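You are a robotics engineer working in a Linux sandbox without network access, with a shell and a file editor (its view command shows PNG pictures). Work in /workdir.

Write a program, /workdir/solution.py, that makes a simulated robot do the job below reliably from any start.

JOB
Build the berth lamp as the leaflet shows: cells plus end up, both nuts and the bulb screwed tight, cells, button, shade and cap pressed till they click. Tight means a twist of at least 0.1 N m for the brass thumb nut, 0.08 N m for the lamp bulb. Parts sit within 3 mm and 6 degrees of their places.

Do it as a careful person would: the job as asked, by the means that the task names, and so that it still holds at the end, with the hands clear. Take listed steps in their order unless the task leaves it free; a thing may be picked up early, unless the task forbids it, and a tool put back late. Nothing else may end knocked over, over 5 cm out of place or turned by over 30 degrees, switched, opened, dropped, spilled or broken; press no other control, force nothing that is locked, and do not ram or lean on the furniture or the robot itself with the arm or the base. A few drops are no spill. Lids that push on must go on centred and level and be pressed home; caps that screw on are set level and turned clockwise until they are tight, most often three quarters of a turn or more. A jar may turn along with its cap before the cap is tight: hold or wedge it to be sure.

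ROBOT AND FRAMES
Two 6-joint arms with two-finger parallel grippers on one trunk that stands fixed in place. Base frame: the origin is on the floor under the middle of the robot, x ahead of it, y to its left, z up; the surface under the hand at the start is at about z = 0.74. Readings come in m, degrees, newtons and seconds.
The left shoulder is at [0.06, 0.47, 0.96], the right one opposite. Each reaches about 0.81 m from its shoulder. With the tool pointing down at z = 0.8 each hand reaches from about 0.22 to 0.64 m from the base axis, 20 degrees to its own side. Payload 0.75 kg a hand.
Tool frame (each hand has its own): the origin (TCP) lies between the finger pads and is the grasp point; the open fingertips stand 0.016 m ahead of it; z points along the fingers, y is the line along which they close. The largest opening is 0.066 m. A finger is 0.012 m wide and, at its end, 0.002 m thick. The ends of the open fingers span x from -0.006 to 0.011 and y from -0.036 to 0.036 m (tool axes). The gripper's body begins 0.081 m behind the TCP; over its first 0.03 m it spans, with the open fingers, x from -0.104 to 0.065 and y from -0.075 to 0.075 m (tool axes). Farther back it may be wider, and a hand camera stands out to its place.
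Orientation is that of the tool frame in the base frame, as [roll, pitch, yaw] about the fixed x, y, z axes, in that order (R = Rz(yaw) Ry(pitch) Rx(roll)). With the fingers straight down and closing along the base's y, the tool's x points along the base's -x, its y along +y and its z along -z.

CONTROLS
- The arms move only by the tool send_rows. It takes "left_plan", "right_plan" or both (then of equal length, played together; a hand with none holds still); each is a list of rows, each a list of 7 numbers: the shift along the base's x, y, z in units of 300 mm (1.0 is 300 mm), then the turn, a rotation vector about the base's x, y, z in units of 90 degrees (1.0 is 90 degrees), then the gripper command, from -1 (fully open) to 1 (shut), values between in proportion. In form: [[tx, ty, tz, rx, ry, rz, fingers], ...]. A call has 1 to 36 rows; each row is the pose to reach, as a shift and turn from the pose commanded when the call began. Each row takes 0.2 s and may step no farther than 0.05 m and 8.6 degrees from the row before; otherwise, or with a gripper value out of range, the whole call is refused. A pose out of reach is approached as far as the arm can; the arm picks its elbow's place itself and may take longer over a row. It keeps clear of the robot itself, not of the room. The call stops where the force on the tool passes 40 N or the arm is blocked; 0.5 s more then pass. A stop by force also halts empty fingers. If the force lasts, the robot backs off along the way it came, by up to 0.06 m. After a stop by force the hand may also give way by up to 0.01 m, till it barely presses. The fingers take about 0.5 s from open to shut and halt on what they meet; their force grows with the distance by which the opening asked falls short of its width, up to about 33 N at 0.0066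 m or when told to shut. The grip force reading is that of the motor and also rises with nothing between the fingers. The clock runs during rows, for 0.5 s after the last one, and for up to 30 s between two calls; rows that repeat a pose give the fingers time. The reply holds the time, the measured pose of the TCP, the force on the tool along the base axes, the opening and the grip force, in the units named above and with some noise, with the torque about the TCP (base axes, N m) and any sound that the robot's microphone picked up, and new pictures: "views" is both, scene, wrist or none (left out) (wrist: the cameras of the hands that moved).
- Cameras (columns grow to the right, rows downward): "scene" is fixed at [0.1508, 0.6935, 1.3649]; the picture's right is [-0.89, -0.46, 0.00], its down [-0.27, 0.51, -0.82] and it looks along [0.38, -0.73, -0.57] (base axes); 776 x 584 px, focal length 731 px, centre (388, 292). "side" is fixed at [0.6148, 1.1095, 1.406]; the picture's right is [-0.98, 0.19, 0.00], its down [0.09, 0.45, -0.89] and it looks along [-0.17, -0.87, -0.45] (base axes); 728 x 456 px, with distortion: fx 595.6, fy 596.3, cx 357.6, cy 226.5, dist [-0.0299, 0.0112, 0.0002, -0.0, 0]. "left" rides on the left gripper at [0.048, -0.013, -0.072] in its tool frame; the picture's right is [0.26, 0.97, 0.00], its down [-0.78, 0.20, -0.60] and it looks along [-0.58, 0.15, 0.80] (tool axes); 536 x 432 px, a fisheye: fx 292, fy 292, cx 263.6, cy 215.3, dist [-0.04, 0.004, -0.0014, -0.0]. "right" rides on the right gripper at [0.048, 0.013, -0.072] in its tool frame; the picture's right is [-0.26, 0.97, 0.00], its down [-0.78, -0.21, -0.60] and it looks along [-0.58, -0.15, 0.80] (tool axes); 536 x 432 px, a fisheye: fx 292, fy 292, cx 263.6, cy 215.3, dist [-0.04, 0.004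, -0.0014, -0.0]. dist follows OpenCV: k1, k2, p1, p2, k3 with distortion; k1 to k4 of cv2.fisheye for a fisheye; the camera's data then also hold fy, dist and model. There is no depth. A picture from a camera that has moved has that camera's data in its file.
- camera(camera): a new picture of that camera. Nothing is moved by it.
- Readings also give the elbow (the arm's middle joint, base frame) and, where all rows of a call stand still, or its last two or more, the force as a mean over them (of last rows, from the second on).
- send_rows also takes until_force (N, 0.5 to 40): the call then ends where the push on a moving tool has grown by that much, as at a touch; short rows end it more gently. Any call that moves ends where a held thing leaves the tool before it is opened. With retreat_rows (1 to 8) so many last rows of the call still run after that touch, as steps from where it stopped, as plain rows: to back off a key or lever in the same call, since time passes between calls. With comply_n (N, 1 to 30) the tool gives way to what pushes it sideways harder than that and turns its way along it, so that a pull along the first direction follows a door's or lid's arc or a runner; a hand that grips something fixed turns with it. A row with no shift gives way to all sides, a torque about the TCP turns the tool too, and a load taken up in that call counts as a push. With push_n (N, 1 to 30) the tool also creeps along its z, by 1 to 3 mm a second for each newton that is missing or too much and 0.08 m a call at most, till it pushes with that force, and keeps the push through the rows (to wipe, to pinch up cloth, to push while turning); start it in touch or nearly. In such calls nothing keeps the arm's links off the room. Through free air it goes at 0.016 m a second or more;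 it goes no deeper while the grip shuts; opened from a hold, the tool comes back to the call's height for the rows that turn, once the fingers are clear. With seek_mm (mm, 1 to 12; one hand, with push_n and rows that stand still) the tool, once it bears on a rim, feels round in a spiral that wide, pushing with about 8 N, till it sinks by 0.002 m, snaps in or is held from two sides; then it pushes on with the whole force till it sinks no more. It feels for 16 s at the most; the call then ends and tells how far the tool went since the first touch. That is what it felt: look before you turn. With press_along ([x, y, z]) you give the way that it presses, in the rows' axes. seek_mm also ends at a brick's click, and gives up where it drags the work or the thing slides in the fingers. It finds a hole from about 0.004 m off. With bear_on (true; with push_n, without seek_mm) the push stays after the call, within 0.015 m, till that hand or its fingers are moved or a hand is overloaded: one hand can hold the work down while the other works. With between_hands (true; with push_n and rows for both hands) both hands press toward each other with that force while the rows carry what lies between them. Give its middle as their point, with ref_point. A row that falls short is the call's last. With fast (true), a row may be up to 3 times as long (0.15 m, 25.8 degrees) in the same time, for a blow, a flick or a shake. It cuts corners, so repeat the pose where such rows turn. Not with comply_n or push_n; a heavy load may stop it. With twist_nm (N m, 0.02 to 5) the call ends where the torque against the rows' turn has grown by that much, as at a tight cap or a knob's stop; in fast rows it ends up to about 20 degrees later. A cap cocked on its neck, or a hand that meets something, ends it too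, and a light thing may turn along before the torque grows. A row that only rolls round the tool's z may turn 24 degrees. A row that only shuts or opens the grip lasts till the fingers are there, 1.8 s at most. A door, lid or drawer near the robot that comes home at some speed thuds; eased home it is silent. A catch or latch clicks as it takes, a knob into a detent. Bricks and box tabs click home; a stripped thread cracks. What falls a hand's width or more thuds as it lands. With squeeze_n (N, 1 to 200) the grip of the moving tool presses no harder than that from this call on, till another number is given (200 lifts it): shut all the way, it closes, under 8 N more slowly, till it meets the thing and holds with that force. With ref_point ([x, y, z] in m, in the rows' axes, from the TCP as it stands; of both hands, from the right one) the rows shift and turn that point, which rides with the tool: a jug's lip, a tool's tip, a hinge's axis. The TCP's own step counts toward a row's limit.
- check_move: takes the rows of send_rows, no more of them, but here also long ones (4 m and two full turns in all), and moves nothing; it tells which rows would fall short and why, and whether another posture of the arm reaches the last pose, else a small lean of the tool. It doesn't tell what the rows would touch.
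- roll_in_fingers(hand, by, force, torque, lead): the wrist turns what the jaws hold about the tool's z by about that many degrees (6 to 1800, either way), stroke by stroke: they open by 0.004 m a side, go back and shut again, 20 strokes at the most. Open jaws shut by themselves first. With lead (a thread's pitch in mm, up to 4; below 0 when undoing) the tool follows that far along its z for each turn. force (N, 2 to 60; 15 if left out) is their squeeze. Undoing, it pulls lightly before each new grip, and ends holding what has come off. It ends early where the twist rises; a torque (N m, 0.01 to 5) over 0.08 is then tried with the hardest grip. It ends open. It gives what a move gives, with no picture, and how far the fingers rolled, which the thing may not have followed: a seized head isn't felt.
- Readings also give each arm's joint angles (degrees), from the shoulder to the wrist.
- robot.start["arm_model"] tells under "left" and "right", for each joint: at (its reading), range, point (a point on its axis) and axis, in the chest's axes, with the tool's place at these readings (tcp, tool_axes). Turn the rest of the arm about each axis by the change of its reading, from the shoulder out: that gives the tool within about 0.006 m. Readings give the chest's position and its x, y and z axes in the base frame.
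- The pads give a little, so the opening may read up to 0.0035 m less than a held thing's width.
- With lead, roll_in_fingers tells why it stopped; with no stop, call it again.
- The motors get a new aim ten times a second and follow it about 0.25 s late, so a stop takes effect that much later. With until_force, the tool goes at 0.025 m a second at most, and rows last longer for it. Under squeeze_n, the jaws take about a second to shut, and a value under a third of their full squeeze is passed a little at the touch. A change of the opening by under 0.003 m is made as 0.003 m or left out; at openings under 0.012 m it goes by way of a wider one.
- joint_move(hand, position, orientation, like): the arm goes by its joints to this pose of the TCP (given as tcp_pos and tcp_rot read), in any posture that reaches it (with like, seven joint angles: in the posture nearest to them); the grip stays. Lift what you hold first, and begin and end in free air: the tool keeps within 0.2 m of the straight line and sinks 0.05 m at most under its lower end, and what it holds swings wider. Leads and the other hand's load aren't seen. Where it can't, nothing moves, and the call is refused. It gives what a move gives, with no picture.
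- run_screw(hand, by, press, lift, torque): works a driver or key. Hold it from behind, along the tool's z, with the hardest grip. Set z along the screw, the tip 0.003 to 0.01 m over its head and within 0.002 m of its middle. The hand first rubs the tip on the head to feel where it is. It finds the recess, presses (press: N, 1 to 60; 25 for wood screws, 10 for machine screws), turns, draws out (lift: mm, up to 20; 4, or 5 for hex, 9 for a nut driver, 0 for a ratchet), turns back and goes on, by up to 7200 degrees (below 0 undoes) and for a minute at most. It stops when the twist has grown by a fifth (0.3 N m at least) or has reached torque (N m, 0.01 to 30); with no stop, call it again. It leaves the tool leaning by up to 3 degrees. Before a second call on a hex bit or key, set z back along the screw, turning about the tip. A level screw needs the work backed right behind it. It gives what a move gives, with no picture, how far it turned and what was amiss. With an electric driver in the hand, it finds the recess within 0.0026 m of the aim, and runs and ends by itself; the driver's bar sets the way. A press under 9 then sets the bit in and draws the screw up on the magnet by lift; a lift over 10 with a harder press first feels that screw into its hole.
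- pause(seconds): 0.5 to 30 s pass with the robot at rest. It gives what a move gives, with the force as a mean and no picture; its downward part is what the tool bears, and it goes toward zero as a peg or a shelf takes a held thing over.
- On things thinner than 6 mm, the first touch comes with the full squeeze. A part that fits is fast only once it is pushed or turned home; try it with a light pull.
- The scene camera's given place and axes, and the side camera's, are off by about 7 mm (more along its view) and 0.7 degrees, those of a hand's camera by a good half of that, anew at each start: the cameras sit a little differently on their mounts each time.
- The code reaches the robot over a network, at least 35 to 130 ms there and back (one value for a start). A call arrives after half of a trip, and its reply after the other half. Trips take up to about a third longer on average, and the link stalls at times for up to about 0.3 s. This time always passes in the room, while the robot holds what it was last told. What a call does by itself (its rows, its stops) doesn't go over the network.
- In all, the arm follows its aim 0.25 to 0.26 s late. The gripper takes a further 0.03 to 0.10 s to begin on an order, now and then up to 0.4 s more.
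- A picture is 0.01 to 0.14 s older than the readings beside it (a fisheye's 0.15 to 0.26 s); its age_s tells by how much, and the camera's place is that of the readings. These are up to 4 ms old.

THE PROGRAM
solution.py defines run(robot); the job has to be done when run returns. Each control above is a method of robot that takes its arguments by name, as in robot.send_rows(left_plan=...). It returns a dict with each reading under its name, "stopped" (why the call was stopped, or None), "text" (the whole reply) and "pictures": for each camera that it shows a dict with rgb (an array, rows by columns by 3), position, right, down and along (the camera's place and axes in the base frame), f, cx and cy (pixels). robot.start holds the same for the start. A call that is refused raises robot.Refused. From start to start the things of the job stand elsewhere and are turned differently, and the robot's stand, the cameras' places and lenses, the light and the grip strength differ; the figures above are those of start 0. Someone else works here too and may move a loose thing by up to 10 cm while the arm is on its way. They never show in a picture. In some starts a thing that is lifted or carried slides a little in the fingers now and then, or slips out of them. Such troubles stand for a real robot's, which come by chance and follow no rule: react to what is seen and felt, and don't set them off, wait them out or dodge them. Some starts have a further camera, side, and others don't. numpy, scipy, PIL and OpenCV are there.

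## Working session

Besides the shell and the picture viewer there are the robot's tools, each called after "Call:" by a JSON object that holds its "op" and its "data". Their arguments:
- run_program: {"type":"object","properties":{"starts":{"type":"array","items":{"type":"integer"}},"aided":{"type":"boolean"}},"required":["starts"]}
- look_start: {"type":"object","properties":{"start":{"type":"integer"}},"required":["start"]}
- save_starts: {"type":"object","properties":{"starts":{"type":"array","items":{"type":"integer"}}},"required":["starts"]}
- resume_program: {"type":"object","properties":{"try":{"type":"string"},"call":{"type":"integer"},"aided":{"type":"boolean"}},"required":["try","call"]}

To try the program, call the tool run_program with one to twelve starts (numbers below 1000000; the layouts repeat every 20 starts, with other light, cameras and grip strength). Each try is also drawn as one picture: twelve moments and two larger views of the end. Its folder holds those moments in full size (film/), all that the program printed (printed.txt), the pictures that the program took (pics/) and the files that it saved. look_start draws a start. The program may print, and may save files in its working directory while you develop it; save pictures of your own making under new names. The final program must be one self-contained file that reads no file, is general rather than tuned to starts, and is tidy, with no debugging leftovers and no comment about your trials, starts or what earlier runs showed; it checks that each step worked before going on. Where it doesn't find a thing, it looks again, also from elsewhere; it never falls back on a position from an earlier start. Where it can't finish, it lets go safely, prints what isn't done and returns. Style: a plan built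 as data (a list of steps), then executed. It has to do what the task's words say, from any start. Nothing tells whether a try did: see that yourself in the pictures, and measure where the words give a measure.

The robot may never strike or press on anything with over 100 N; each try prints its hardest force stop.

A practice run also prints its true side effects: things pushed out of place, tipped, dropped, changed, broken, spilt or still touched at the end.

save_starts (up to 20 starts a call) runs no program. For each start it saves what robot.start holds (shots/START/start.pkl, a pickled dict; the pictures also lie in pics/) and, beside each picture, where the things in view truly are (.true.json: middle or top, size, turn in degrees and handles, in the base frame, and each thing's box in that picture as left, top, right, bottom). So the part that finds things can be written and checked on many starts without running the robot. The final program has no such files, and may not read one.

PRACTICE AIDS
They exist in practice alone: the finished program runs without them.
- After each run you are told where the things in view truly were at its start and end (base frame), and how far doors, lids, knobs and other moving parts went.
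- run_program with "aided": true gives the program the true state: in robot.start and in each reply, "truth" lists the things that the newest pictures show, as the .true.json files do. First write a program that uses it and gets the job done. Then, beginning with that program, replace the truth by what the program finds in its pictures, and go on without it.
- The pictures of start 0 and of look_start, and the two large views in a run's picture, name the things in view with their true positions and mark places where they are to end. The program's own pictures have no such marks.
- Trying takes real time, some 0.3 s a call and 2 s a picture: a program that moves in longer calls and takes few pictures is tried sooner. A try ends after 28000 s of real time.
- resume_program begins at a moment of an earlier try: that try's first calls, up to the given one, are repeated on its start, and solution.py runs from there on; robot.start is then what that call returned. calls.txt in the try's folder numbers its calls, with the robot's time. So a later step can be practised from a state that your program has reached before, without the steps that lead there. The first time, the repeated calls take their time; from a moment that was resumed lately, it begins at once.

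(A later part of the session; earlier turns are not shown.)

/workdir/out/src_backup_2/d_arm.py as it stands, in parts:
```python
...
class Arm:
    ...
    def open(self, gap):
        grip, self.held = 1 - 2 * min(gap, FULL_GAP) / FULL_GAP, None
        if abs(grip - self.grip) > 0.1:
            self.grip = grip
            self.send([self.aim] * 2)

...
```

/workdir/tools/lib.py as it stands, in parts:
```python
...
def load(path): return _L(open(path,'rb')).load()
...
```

Call:
{"op": "run_program", "data": {"starts": [14,15,16,17,18,19], "aided": true}}

```text
start 14: the program ran to its end; ended at 1787 s after 1007 calls; force stops 0; side effects: none; picture: runs/025_start14/film.png
truly, at the start (base frame, m): contact plate middle [0.593, 0.19, 0.76], turned -78.0 degrees; green cell middle [0.48, 0.269, 0.759], turned -66.0 degrees; green cell middle [0.473, 0.19, 0.78], turned -90.0 degrees; green cell middle [0.389, 0.104, 0.747], turned 78.0 degrees; brass thumb nut middle [0.356, 0.285, 0.749], turned -170.0 degrees; brass thumb nut middle [0.619, 0.303, 0.761], turned -94.0 degrees; lamp bulb middle [0.371, -0.033, 0.752], turned 81.0 degrees; dimmer button middle [0.521, -0.3, 0.748], turned 38.0 degrees; lamp shade middle [0.559, -0.166, 0.815], turned 76.0 degrees; shade cap middle [0.398, -0.2, 0.75], turned 4.0 degrees; lamp foot middle [0.533, 0.03, 0.789], turned -90.0 degrees; lamp parts board middle [0.553, 0.03, 0.753], turned -90.0 degrees
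truly, at the end (base frame, m): contact plate middle [0.338, 0.014, 0.808], turned -98.0 degrees; green cell middle [0.312, 0.019, 0.773], turned 103.0 degrees; green cell middle [0.338, 0.015, 0.773], turned -69.0 degrees; green cell middle [0.363, 0.011, 0.773], turned -172.0 degrees; brass thumb nut middle [0.344, 0.054, 0.814], turned -63.0 degrees; brass thumb nut middle [0.332, -0.025, 0.814], turned 143.0 degrees; lamp bulb middle [0.338, 0.014, 0.831], turned -84.0 degrees; dimmer button middle [0.262, 0.027, 0.766], turned 90.0 degrees; lamp shade middle [0.338, 0.015, 0.821], turned 53.0 degrees; shade cap middle [0.338, 0.015, 0.885], turned -65.0 degrees
[126 311s] foot [337.67  27.54 740.01] [(325, 16, 0, 0)]
[160 364s] far cell 8.0 (26, 0, 33, 1, -163)
[193 414s] middle cell 8.0 (26, 0, 33, 0, -163)
[250 516s] near cell 8.0 (26, -1, 33, 0, -164)
[282 563s] contact plate 58.8 (0, -1, 68, 0, -90)
[505 928s]    twist 0.22
[508 933s] left nut 61.6 (0, 40, 74, 0, -57)
[766 1371s]    twist 0.22
[769 1376s] right nut 61.6 (0, -40, 74, 0, 145)
[874 1551s]    twist 0.25
[877 1555s] bulb 4.8 (0, -1, 91, 0, -84)
[919 1629s] button 17.5 (-77, 0, 26, 0, 90)
[968 1714s] shade 18.0 (0, 0, 81, 0, 53)
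[1006 1781s] cap 116.0 (0, 0, 145, 0, -65)
The lamp is built.

start 15: the program ran to its end; ended at 454 s after 154 calls; force stops 0; side effects: none; picture: runs/025_start15/film.png
truly, at the start (base frame, m): contact plate middle [0.643, 0.14, 0.76], turned -78.0 degrees; green cell middle [0.52, 0.268, 0.759], turned -2.0 degrees; green cell middle [0.523, 0.14, 0.78], turned -90.0 degrees; green cell middle [0.438, -0.011, 0.747], turned 16.0 degrees; brass thumb nut middle [0.539, 0.212, 0.761], turned -32.0 degrees; brass thumb nut middle [0.61, 0.229, 0.761], turned -83.0 degrees; lamp bulb middle [0.625, -0.301, 0.765], turned -72.0 degrees; dimmer button middle [0.529, -0.366, 0.748], turned 23.0 degrees; lamp shade middle [0.66, -0.185, 0.815], turned 178.0 degrees; shade cap middle [0.444, -0.101, 0.75], turned -93.0 degrees; red tape gun middle [0.507, 0.719, 0.769], turned 10.0 degrees; brown carton right bottom flap middle [0.398, 0.935, 0.744], turned to -0.0 degrees (shut 90.0, open 0.0); brown carton back bottom flap middle [0.394, 0.97, 0.751], turned to 0.0 degrees (shut 90.0, open 0.0); brown carton right wall middle [0.483, 0.935, 0.744], turned to 2.0 degrees (shut 90.0, open 0.0); brown carton back wall middle [0.483, 0.97, 0.751], turned to 178.0 degrees (shut 90.0, open 0.0); brown carton back top flap middle [0.571, 0.97, 0.751], turned to 0.0 degrees (shut 90.0, open 0.0)
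truly, at the end (base frame, m): contact plate middle [0.643, 0.14, 0.76], turned -78.0 degrees; green cell middle [0.52, 0.268, 0.759], turned -2.0 degrees; green cell middle [0.523, 0.14, 0.78], turned -90.0 degrees; green cell middle [0.356, -0.176, 0.747], turned -46.0 degrees; brass thumb nut middle [0.539, 0.212, 0.761], turned -32.0 degrees; brass thumb nut middle [0.61, 0.229, 0.761], turned -83.0 degrees; lamp bulb middle [0.625, -0.301, 0.765], turned -72.0 degrees; dimmer button middle [0.529, -0.366, 0.748], turned 23.0 degrees; lamp shade middle [0.66, -0.185, 0.815], turned 178.0 degrees; shade cap middle [0.444, -0.101, 0.75], turned -93.0 degrees
truly, parts that move: brown carton right bottom flap turns from 90 (shut) to 0 (open) degrees: -0 at the start, -0 to -0 on the way, -0 at the end; brown carton back bottom flap turns from 90 (shut) to 0 (open) degrees: 0 at the start, 0 to 0 on the way, 0 at the end; brown carton right wall turns from 90 (shut) to 0 (open) degrees: 2 at the start, 2 to 2 on the way, 2 at the end; brown carton back wall turns from 90 (shut) to 0 (open) degrees: 178 at the start, 178 to 178 on the way, 178 at the end; brown carton back top flap turns from 90 (shut) to 0 (open) degrees: 0 at the start, 0 to 0 on the way, 0 at the end
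[53] While bringing the foot within reach: the left arm was stopped on its way.
[64] While bringing the foot within reach: the left arm was stopped on its way.
[75] While bringing the foot within reach: the left arm was stopped on its way.
[86] While bringing the foot within reach: the left arm was stopped on its way.
[97] While bringing the foot within reach: the left arm was stopped on its way.
[108] While bringing the foot within reach: the left arm was stopped on its way.
[119] While bringing the foot within reach: the left arm was stopped on its way.
[130] While bringing the foot within reach: the left arm was stopped on its way.
[140] While bringing the foot within reach: the lamp foot is no longer where it was.
[150] While bringing the foot within reach: the left arm was stopped on its way.
Not done: bringing the foot within reach, fitting the far cell, fitting the middle cell, fitting the near cell, fitting the contact plate, fitting the left nut, fitting the right nut, fitting the bulb, fitting the button, fitting the shade, fitting the cap.

start 16: the program ran to its end; ended at 1857 s after 1136 calls; force stops 0; side effects: none; picture: runs/025_start16/film.png
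truly, at the start (base frame, m): contact plate middle [0.593, 0.19, 0.76], turned -78.0 degrees; green cell middle [0.495, 0.352, 0.753], turned 127.0 degrees; green cell middle [0.473, 0.19, 0.78], turned -90.0 degrees; green cell middle [0.507, 0.131, 0.759], turned -70.0 degrees; brass thumb nut middle [0.457, 0.326, 0.761], turned -51.0 degrees; brass thumb nut middle [0.694, 0.371, 0.749], turned -134.0 degrees; lamp bulb middle [0.487, -0.186, 0.765], turned 92.0 degrees; dimmer button middle [0.395, -0.177, 0.748], turned -128.0 degrees; lamp shade middle [0.617, -0.152, 0.815], turned -78.0 degrees; shade cap middle [0.506, -0.313, 0.75], turned 26.0 degrees; lamp foot middle [0.533, 0.03, 0.789], turned -90.0 degrees; lamp parts board middle [0.553, 0.03, 0.753], turned -90.0 degrees
truly, at the end (base frame, m): contact plate middle [0.328, 0.01, 0.808], turned -95.0 degrees; green cell middle [0.302, 0.012, 0.773], turned -87.0 degrees; green cell middle [0.328, 0.01, 0.773], turned -5.0 degrees; green cell middle [0.353, 0.008, 0.773], turned -149.0 degrees; brass thumb nut middle [0.331, 0.05, 0.814], turned 167.0 degrees; lamp bulb middle [0.328, 0.01, 0.831], turned -77.0 degrees; dimmer button middle [0.251, 0.016, 0.766], turned 24.0 degrees; lamp shade middle [0.328, 0.01, 0.821], turned -110.0 degrees; shade cap middle [0.328, 0.01, 0.885], turned -172.0 degrees
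[83 180s] foot [333.39   9.63 740.02] [(316, 15, 0, 0)]
[123 241s] far cell 8.0 (25, 0, 33, 0, -144)
[158 295s] middle cell 8.0 (26, 0, 33, 0, -144)
[230 420s] near cell 8.0 (26, 0, 33, 0, -144)
[270 475s] contact plate 58.8 (0, -1, 68, 0, -91)
[507 834s]    twist 0.21
[510 838s] left nut 61.6 (0, 40, 74, 0, 171)
[786 1260s]    twist 0.21
[789 1265s] right nut 61.6 (0, -39, 74, 0, -128)
[941 1511s]    twist 0.24
[944 1515s] bulb 4.8 (0, 0, 91, 0, -77)
[1024 1667s] button 17.5 (-77, 0, 26, 0, 24)
[1084 1765s] shade 18.0 (-1, 0, 81, 0, -110)
[1135 1851s] cap 116.0 (0, 0, 145, 0, -172)
The lamp is built.

start 17: the program ran to its end; ended at 1790 s after 1073 calls; force stops 0; side effects: none; picture: runs/025_start17/film.png
truly, at the start (base frame, m): contact plate middle [0.593, 0.19, 0.76], turned -78.0 degrees; green cell middle [0.494, 0.243, 0.759], turned 0.0 degrees; green cell middle [0.473, 0.19, 0.78], turned -90.0 degrees; green cell middle [0.441, 0.144, 0.759], turned 19.0 degrees; brass thumb nut middle [0.41, 0.325, 0.752], turned 179.0 degrees; brass thumb nut middle [0.665, 0.249, 0.761], turned -41.0 degrees; lamp bulb middle [0.389, -0.222, 0.752], turned 2.0 degrees; dimmer button middle [0.386, -0.087, 0.748], turned -101.0 degrees; lamp shade middle [0.622, -0.14, 0.815], turned 86.0 degrees; shade cap middle [0.563, -0.3, 0.75], turned -38.0 degrees; lamp foot middle [0.533, 0.03, 0.789], turned -90.0 degrees; lamp parts board middle [0.553, 0.03, 0.753], turned -90.0 degrees
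truly, at the end (base frame, m): contact plate middle [0.333, 0.021, 0.808], turned -91.0 degrees; green cell middle [0.306, 0.023, 0.773], turned 80.0 degrees; green cell middle [0.358, 0.021, 0.773], turned 151.0 degrees; green cell middle [0.332, 0.022, 0.773], turned -79.0 degrees; brass thumb nut middle [0.333, 0.062, 0.814], turned -101.0 degrees; brass thumb nut middle [0.331, -0.018, 0.814], turned -170.0 degrees; lamp bulb middle [0.333, 0.021, 0.831], turned 89.0 degrees; dimmer button middle [0.255, 0.024, 0.766], turned 64.0 degrees; lamp shade middle [0.332, 0.022, 0.821], turned 39.0 degrees; shade cap middle [0.332, 0.022, 0.885], turned -39.0 degrees
[60 128s] foot [334.09  25.49 740.  ] [(319, 21, 0, 0)]
[117 216s] far cell 8.0 (25, 1, 33, 2, 152)
[210 365s] middle cell 8.0 (0, 1, 33, 1, -77)
[273 475s] near cell 8.0 (0, 0, 33, 0, -78)
[308 526s] contact plate 58.8 (1, -1, 68, 0, -90)
[534 868s]    twist 0.25
[537 872s] left nut 61.6 (1, 40, 74, 0, -103)
[544] While fitting the right nut: the thumb nut is no longer where it was.
[779 1270s]    twist 0.26
[782 1275s] right nut 61.6 (-1, -41, 74, 0, -170)
[916 1499s]    twist 0.25
[919 1503s] bulb 4.8 (1, -1, 91, 0, 89)
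[978 1601s] button 17.5 (-77, 0, 26, 0, 64)
[1039 1724s] shade 18.0 (0, 0, 81, 0, 39)
[1072 1783s] cap 116.0 (0, 1, 145, 0, -39)
The lamp is built.

start 18: the program ran to its end; ended at 1733 s after 1054 calls; force stops 0; side effects: none; picture: runs/025_start18/film.png
truly, at the start (base frame, m): contact plate middle [0.593, 0.19, 0.76], turned -78.0 degrees; green cell middle [0.517, 0.236, 0.759], turned -60.0 degrees; green cell middle [0.473, 0.19, 0.78], turned -90.0 degrees; green cell middle [0.497, 0.143, 0.759], turned -7.0 degrees; brass thumb nut middle [0.523, 0.313, 0.761], turned -67.0 degrees; brass thumb nut middle [0.625, 0.318, 0.761], turned -40.0 degrees; lamp bulb middle [0.407, -0.085, 0.753], turned -175.0 degrees; dimmer button middle [0.377, -0.033, 0.748], turned 174.0 degrees; lamp shade middle [0.572, -0.118, 0.815], turned -169.0 degrees; shade cap middle [0.464, -0.283, 0.758], turned 69.0 degrees; lamp foot middle [0.533, 0.03, 0.789], turned -90.0 degrees; lamp parts board middle [0.553, 0.03, 0.753], turned -90.0 degrees
truly, at the end (base frame, m): contact plate middle [0.333, 0.014, 0.808], turned -90.0 degrees; green cell middle [0.306, 0.015, 0.773], turned -73.0 degrees; green cell middle [0.358, 0.015, 0.773], turned -136.0 degrees; green cell middle [0.332, 0.015, 0.773], turned -64.0 degrees; brass thumb nut middle [0.332, 0.055, 0.814], turned -46.0 degrees; brass thumb nut middle [0.332, -0.025, 0.814], turned -36.0 degrees; lamp bulb middle [0.333, 0.014, 0.831], turned -37.0 degrees; dimmer button middle [0.255, 0.015, 0.766], turned -50.0 degrees; lamp shade middle [0.332, 0.015, 0.821], turned 161.0 degrees; shade cap middle [0.332, 0.015, 0.885], turned 176.0 degrees
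[97 193s] foot [331.93  14.07 740.02] [(319, 13, 0, 0)]
[148 265s] far cell 8.0 (26, 0, 33, 0, -136)
[225 394s] middle cell 8.0 (-1, 0, 33, 1, -64)
[298 519s] near cell 8.0 (0, 0, 33, 0, -64)
[327 559s] contact plate 58.8 (1, -1, 68, 0, -90)
[557 911s]    twist 0.18
[560 916s] left nut 61.6 (0, 40, 74, 0, -47)
[800 1285s]    twist 0.22
[803 1289s] right nut 61.6 (0, -40, 74, 0, -36)
[923 1490s]    twist 0.29
[926 1496s] bulb 4.8 (1, -1, 91, 0, -38)
[965 1563s] button 17.5 (-77, -1, 26, 0, -50)
[1019 1662s] shade 18.0 (0, 0, 81, 0, 161)
[1053 1727s] cap 116.0 (0, 0, 145, 0, 176)
The lamp is built.

start 19: the program ran to its end; ended at 1065 s after 597 calls; force stops 0; side effects: none; picture: runs/025_start19/film.png
truly, at the start (base frame, m): contact plate middle [0.593, 0.19, 0.76], turned -78.0 degrees; green cell middle [0.479, 0.311, 0.759], turned -99.0 degrees; green cell middle [0.45, 0.284, 0.759], turned 5.0 degrees; green cell middle [0.384, 0.212, 0.747], turned -83.0 degrees; brass thumb nut middle [0.525, 0.351, 0.749], turned -175.0 degrees; brass thumb nut middle [0.738, 0.313, 0.749], turned -15.0 degrees; lamp bulb middle [0.462, -0.319, 0.752], turned -43.0 degrees; dimmer button middle [0.409, -0.285, 0.748], turned 162.0 degrees; lamp shade middle [0.621, -0.128, 0.815], turned 100.0 degrees; shade cap middle [0.388, -0.053, 0.75], turned 162.0 degrees; lamp foot middle [0.533, 0.03, 0.789], turned -90.0 degrees; lamp parts board middle [0.553, 0.03, 0.753], turned -90.0 degrees
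truly, at the end (base frame, m): contact plate middle [0.333, 0.024, 0.808], turned -91.0 degrees; green cell middle [0.306, 0.026, 0.773], turned 161.0 degrees; green cell middle [0.332, 0.025, 0.773], turned 33.0 degrees; green cell middle [0.358, 0.024, 0.773], turned 62.0 degrees; brass thumb nut middle [0.333, 0.065, 0.814], turned -174.0 degrees; brass thumb nut middle [0.738, 0.313, 0.749], turned -15.0 degrees; lamp bulb middle [0.462, -0.319, 0.752], turned -43.0 degrees; dimmer button middle [0.409, -0.285, 0.748], turned 162.0 degrees; lamp shade middle [0.621, -0.128, 0.815], turned 100.0 degrees; shade cap middle [0.381, -0.065, 0.75], turned 175.0 degrees
[62 143s] foot [330.26  36.08 740.  ] [(316, 25, 0, 0)]
[122 254s] far cell 8.0 (26, 1, 33, 0, 64)
[188 366s] middle cell 8.0 (26, 0, 33, 0, 64)
[198] While fitting the near cell: the hand met something above the cell.
[211] While fitting the near cell: the hand met something above the cell.
[308 591s] near cell 8.0 (26, 0, 33, 0, 64)
[336 631s] contact plate 58.8 (1, -1, 68, 0, -90)
[552 984s]    twist 0.24
[555 988s] left nut 61.6 (0, 40, 74, 0, -174)
[558] While fitting the right nut: there is no room to take the thumb nut.
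[562] While fitting the right nut: there is no room to take the thumb nut.
[566] While fitting the right nut: there is no room to take the thumb nut.
[570] While fitting the right nut: there is no room to take the thumb nut.
[574] While fitting the right nut: there is no room to take the thumb nut.
[578] While fitting the right nut: there is no room to take the thumb nut.
[582] While fitting the right nut: there is no room to take the thumb nut.
[586] While fitting the right nut: there is no room to take the thumb nut.
[590] While fitting the right nut: there is no room to take the thumb nut.
[594] While fitting the right nut: there is no room to take the thumb nut.
Not done: fitting the right nut, fitting the bulb, fitting the button, fitting the shade, fitting the cap.
```

```bash
cd /workdir; grep -v "look\|comb\|tq\|load\|landed" runs/025_start15/detail.txt | cut -c1-170 | head -34; python - <<'E'
import pickle
L=pickle.load(open('/workdir/runs/025_start15/log.pkl','rb'))
for e in L[49:54]: print(e['n'],e['call'],e.get('stopped'),e['left_tcp_pos'],e['left_tcp_rot'],e['left_joint angles'],[l for l in e['text'].split('\n') if 'reach' in l])
E
echo; awk -F'[][ ]' '$2>=555 && $2<563' runs/025_start19/detail.txt | cut -c1-170; awk -F'[][ ]' '$2>=188 && $2<260' runs/025_start19/detail.txt | grep -v "look\|load" | cut -c1-170
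```

```text
[15 22s] survey [524.24 153.53 752.  ] missing ['shade cap', 'lamp shade', 'lamp bulb', 'cell', 'button']
[18 40s] survey [ 524.24 -206.47  752.  ] missing ['cell']
[21 51s] survey [434.24  23.53 752.  ] missing []
[24 62s] survey [434.24 -76.47 752.  ] missing []
[26 66s] inspect lamp foot True [599.12 -26.43 788.25] tilt 0 moved [-0.27  0.35 -0.01]
[26 66s] lamp place [325.  11. 740.]
[28 69s] inspect cell True [439.28 -16.   746.67] tilt 90 moved [ 0.41  0.75 -0.02]
[28 69s] stage cell
[28 69s] plan cell [439.28 -16.   746.67] tilt 90 right cost 10.7 lean 15
[31 77s]    confirm True [ 0.17 -0.02 -0.04  0.3   0.09  0.72]
[35 83s]    aim True tries 2 [-0.37  0.43 -0.    0.55 -0.5  -0.07]
[37 86s] shut on cell right tcp [439.57 -15.96 762.82] F [-1.3 -2.7 -0.2] gap 49.1 {}
[39 88s] set down cell
[43 97s]    aim True tries 1 [ 0.22 -1.16  0.    0.1   0.02  0.19]
[53 120s] FAILED the left arm was stopped on its way
[59 138s] inspect lamp foot True [599.62 -26.27 788.26] tilt 0 moved [ 0.41  0.35 -0.01]
[59 138s] lamp place [325.   9. 740.]
[64 156s] FAILED the left arm was stopped on its way
[70 174s] inspect lamp foot True [600.11 -26.29 788.22] tilt 0 moved [0.87 0.14 0.04]
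[70 174s] lamp place [325.   9. 740.]
[75 192s] FAILED the left arm was stopped on its way
[81 210s] inspect lamp foot True [599.52 -27.17 788.49] tilt 0 moved [-1.13 -0.91 -0.08]
[81 210s] lamp place [325.   9. 740.]
[86 228s] FAILED the left arm was stopped on its way
[92 246s] inspect lamp foot True [600.13 -26.74 788.49] tilt 0 moved [ 4.74  0.67 -0.  ]
[92 246s] lamp place [325.   9. 740.]
[97 264s] FAILED the left arm was stopped on its way
[103 282s] inspect lamp foot True [599.61 -26.44 788.51] tilt 0 moved [-0.39  0.71  0.  ]
[103 282s] lamp place [325.   9. 740.]
[108 300s] FAILED the left arm was stopped on its way
[114 318s] inspect lamp foot True [599.37 -26.09 788.51] tilt 0 moved [3.99 0.83 0.01]
[114 318s] lamp place [325.   9. 740.]
[119 336s] FAILED the left arm was stopped on its way
[125 354s] inspect lamp foot True [599.16 -26.25 788.51] tilt 0 moved [ 3.6   0.65 -0.  ]
50 send_rows None [0.5781, 0.0052, 0.8686] [-176.7, 39.4, -178.4] [49.4, 69.6, 0.0, 17.8, -29.9, 66.0, 55.6] []
51 send_rows None [0.578, 0.005, 0.8713] [-176.4, 39.4, -178.0] [49.4, 69.6, 0.0, 17.3, -29.8, 66.4, 55.6] []

[555 988s] left nut 61.6 (0, 40, 74, 0, -174)
[555 988s] CHECKPOINT done left nut
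[558 994s]    look left share 0.79 board 157/198 lamp 0/0 corr [-0.25  0.02 -0.04  0.01  0.02 -0.03] foot [332.38  37.17 740.13] -1.4
[558 994s] inspect thumb nut True [738.77 325.23 748.87] tilt 90 moved [-1.96  0.66  0.18]
[558 994s] stage thumb nut
[558 994s] plan thumb nut [738.77 325.23 748.87] tilt 90 left cost 769.0 lean 46
[558 994s] FAILED there is no room to take the thumb nut
[562 1000s]    look left share 0.76 board 159/208 lamp 0/0 corr [ 0.18 -0.01 -0.01  0.01 -0.03  0.01] foot [332.38  37.17 740.13] -1.4
[562 1000s] inspect thumb nut True [738.64 325.14 748.82] tilt 90 moved [-0.12 -0.09 -0.05]
[562 1000s] stage thumb nut
[562 1000s] plan thumb nut [738.64 325.14 748.82] tilt 90 left cost 764.6 lean 46
[562 1000s] FAILED there is no room to take the thumb nut
[188 366s] middle cell 8.0 (26, 0, 33, 0, 64)
[188 366s] CHECKPOINT done middle cell
[191 371s] inspect cell True [479.49 331.98 758.74] tilt 90 moved [1.5  8.19 0.09]
[191 371s] stage cell
[191 371s] plan cell [479.49 331.98 758.74] tilt 90 left cost 8.5 lean 45
[194 382s]    confirm True [ 0.61 -2.17  0.23  0.06  0.21 -0.68]
[197 387s]    aim True tries 1 [-0.27  0.64 -0.   -0.03  0.47  0.17]
[198 388s]    landed [3.76 0.3  6.28]
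[198 388s] FAILED the hand met something above the cell
[203 398s] inspect cell True [479.33 330.21 758.73] tilt 90 moved [-0.86  0.11 -0.33]
[203 398s] stage cell
[203 398s] plan cell [479.33 330.21 758.73] tilt 90 left cost 9.1 lean 41
[207 414s]    confirm True [ 0.1   0.03  0.03 -0.01 -0.02  0.04]
[210 419s]    aim True tries 1 [-0.3  -0.34 -0.   -0.1  -0.15  0.53]
[211 421s]    landed [ 2.91 -0.32  5.11]
[211 421s] FAILED the hand met something above the cell
[216 434s] inspect cell True [479.68 331.9  758.8 ] tilt 90 moved [0.26 1.67 0.05]
[216 434s] stage cell
[216 434s] plan cell [479.68 331.9  758.8 ] tilt 90 left cost 10.2 lean 0
[219 443s]    confirm True [-0.2  -2.24  0.05  0.02  0.05 -0.5 ]
[222 448s]    aim True tries 1 [-0.46  0.49  0.    0.22 -0.11 -0.32]
[223 449s]    landed [ 1.03 -0.1   2.22]
[224 451s] shut on cell left tcp [479.33 326.32 773.87] F [-0.1  0.2  0. ] gap 49.1 {}
[226 453s] set down cell
[230 464s]    aim True tries 1 [-0.03 -0.7   0.   -0.28 -0.2  -0.13]
[231 465s]    landed [ 0.87 -1.5   1.36]
[236 473s] inspect cell True [360.74 218.14 746.74] tilt 90 moved [-0.13 -0.36  0.03]
[236 473s] stage cell
[236 473s] plan cell [360.74 218.14 746.74] tilt 90 left cost 3.0 lean 35
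[239 479s]    confirm True [-0.21 -0.07  0.08 -0.02 -0.02 -0.02]
[242 484s]    aim True tries 1 [ 0.21  0.46  0.    0.01 -0.05  0.06]
[243 486s]    landed [ 1.46 -0.61  1.81]
[244 487s] shut on cell left tcp [382.86 199.88 757.59] F [ 6.4 -5.2  1.7] gap 12.7 {}
[246 489s] set down cell
[250 500s]    aim True tries 1 [ 1.23  0.18 -0.    0.12 -0.14 -0.28]
[251 502s]    landed [ 2.72 -0.09  2.67]
[257 513s] inspect cell True [363.75 220.06 765.08] tilt 0 moved [ 1.03  0.15 -0.02]
[257 513s] plan cell [363.75 220.06 765.08] tilt 0 left cost 0.0 lean 0Traceback (most recent call last):
  File "<stdin>", line 3, in <module>
KeyError: 'left_tcp_pos'
```

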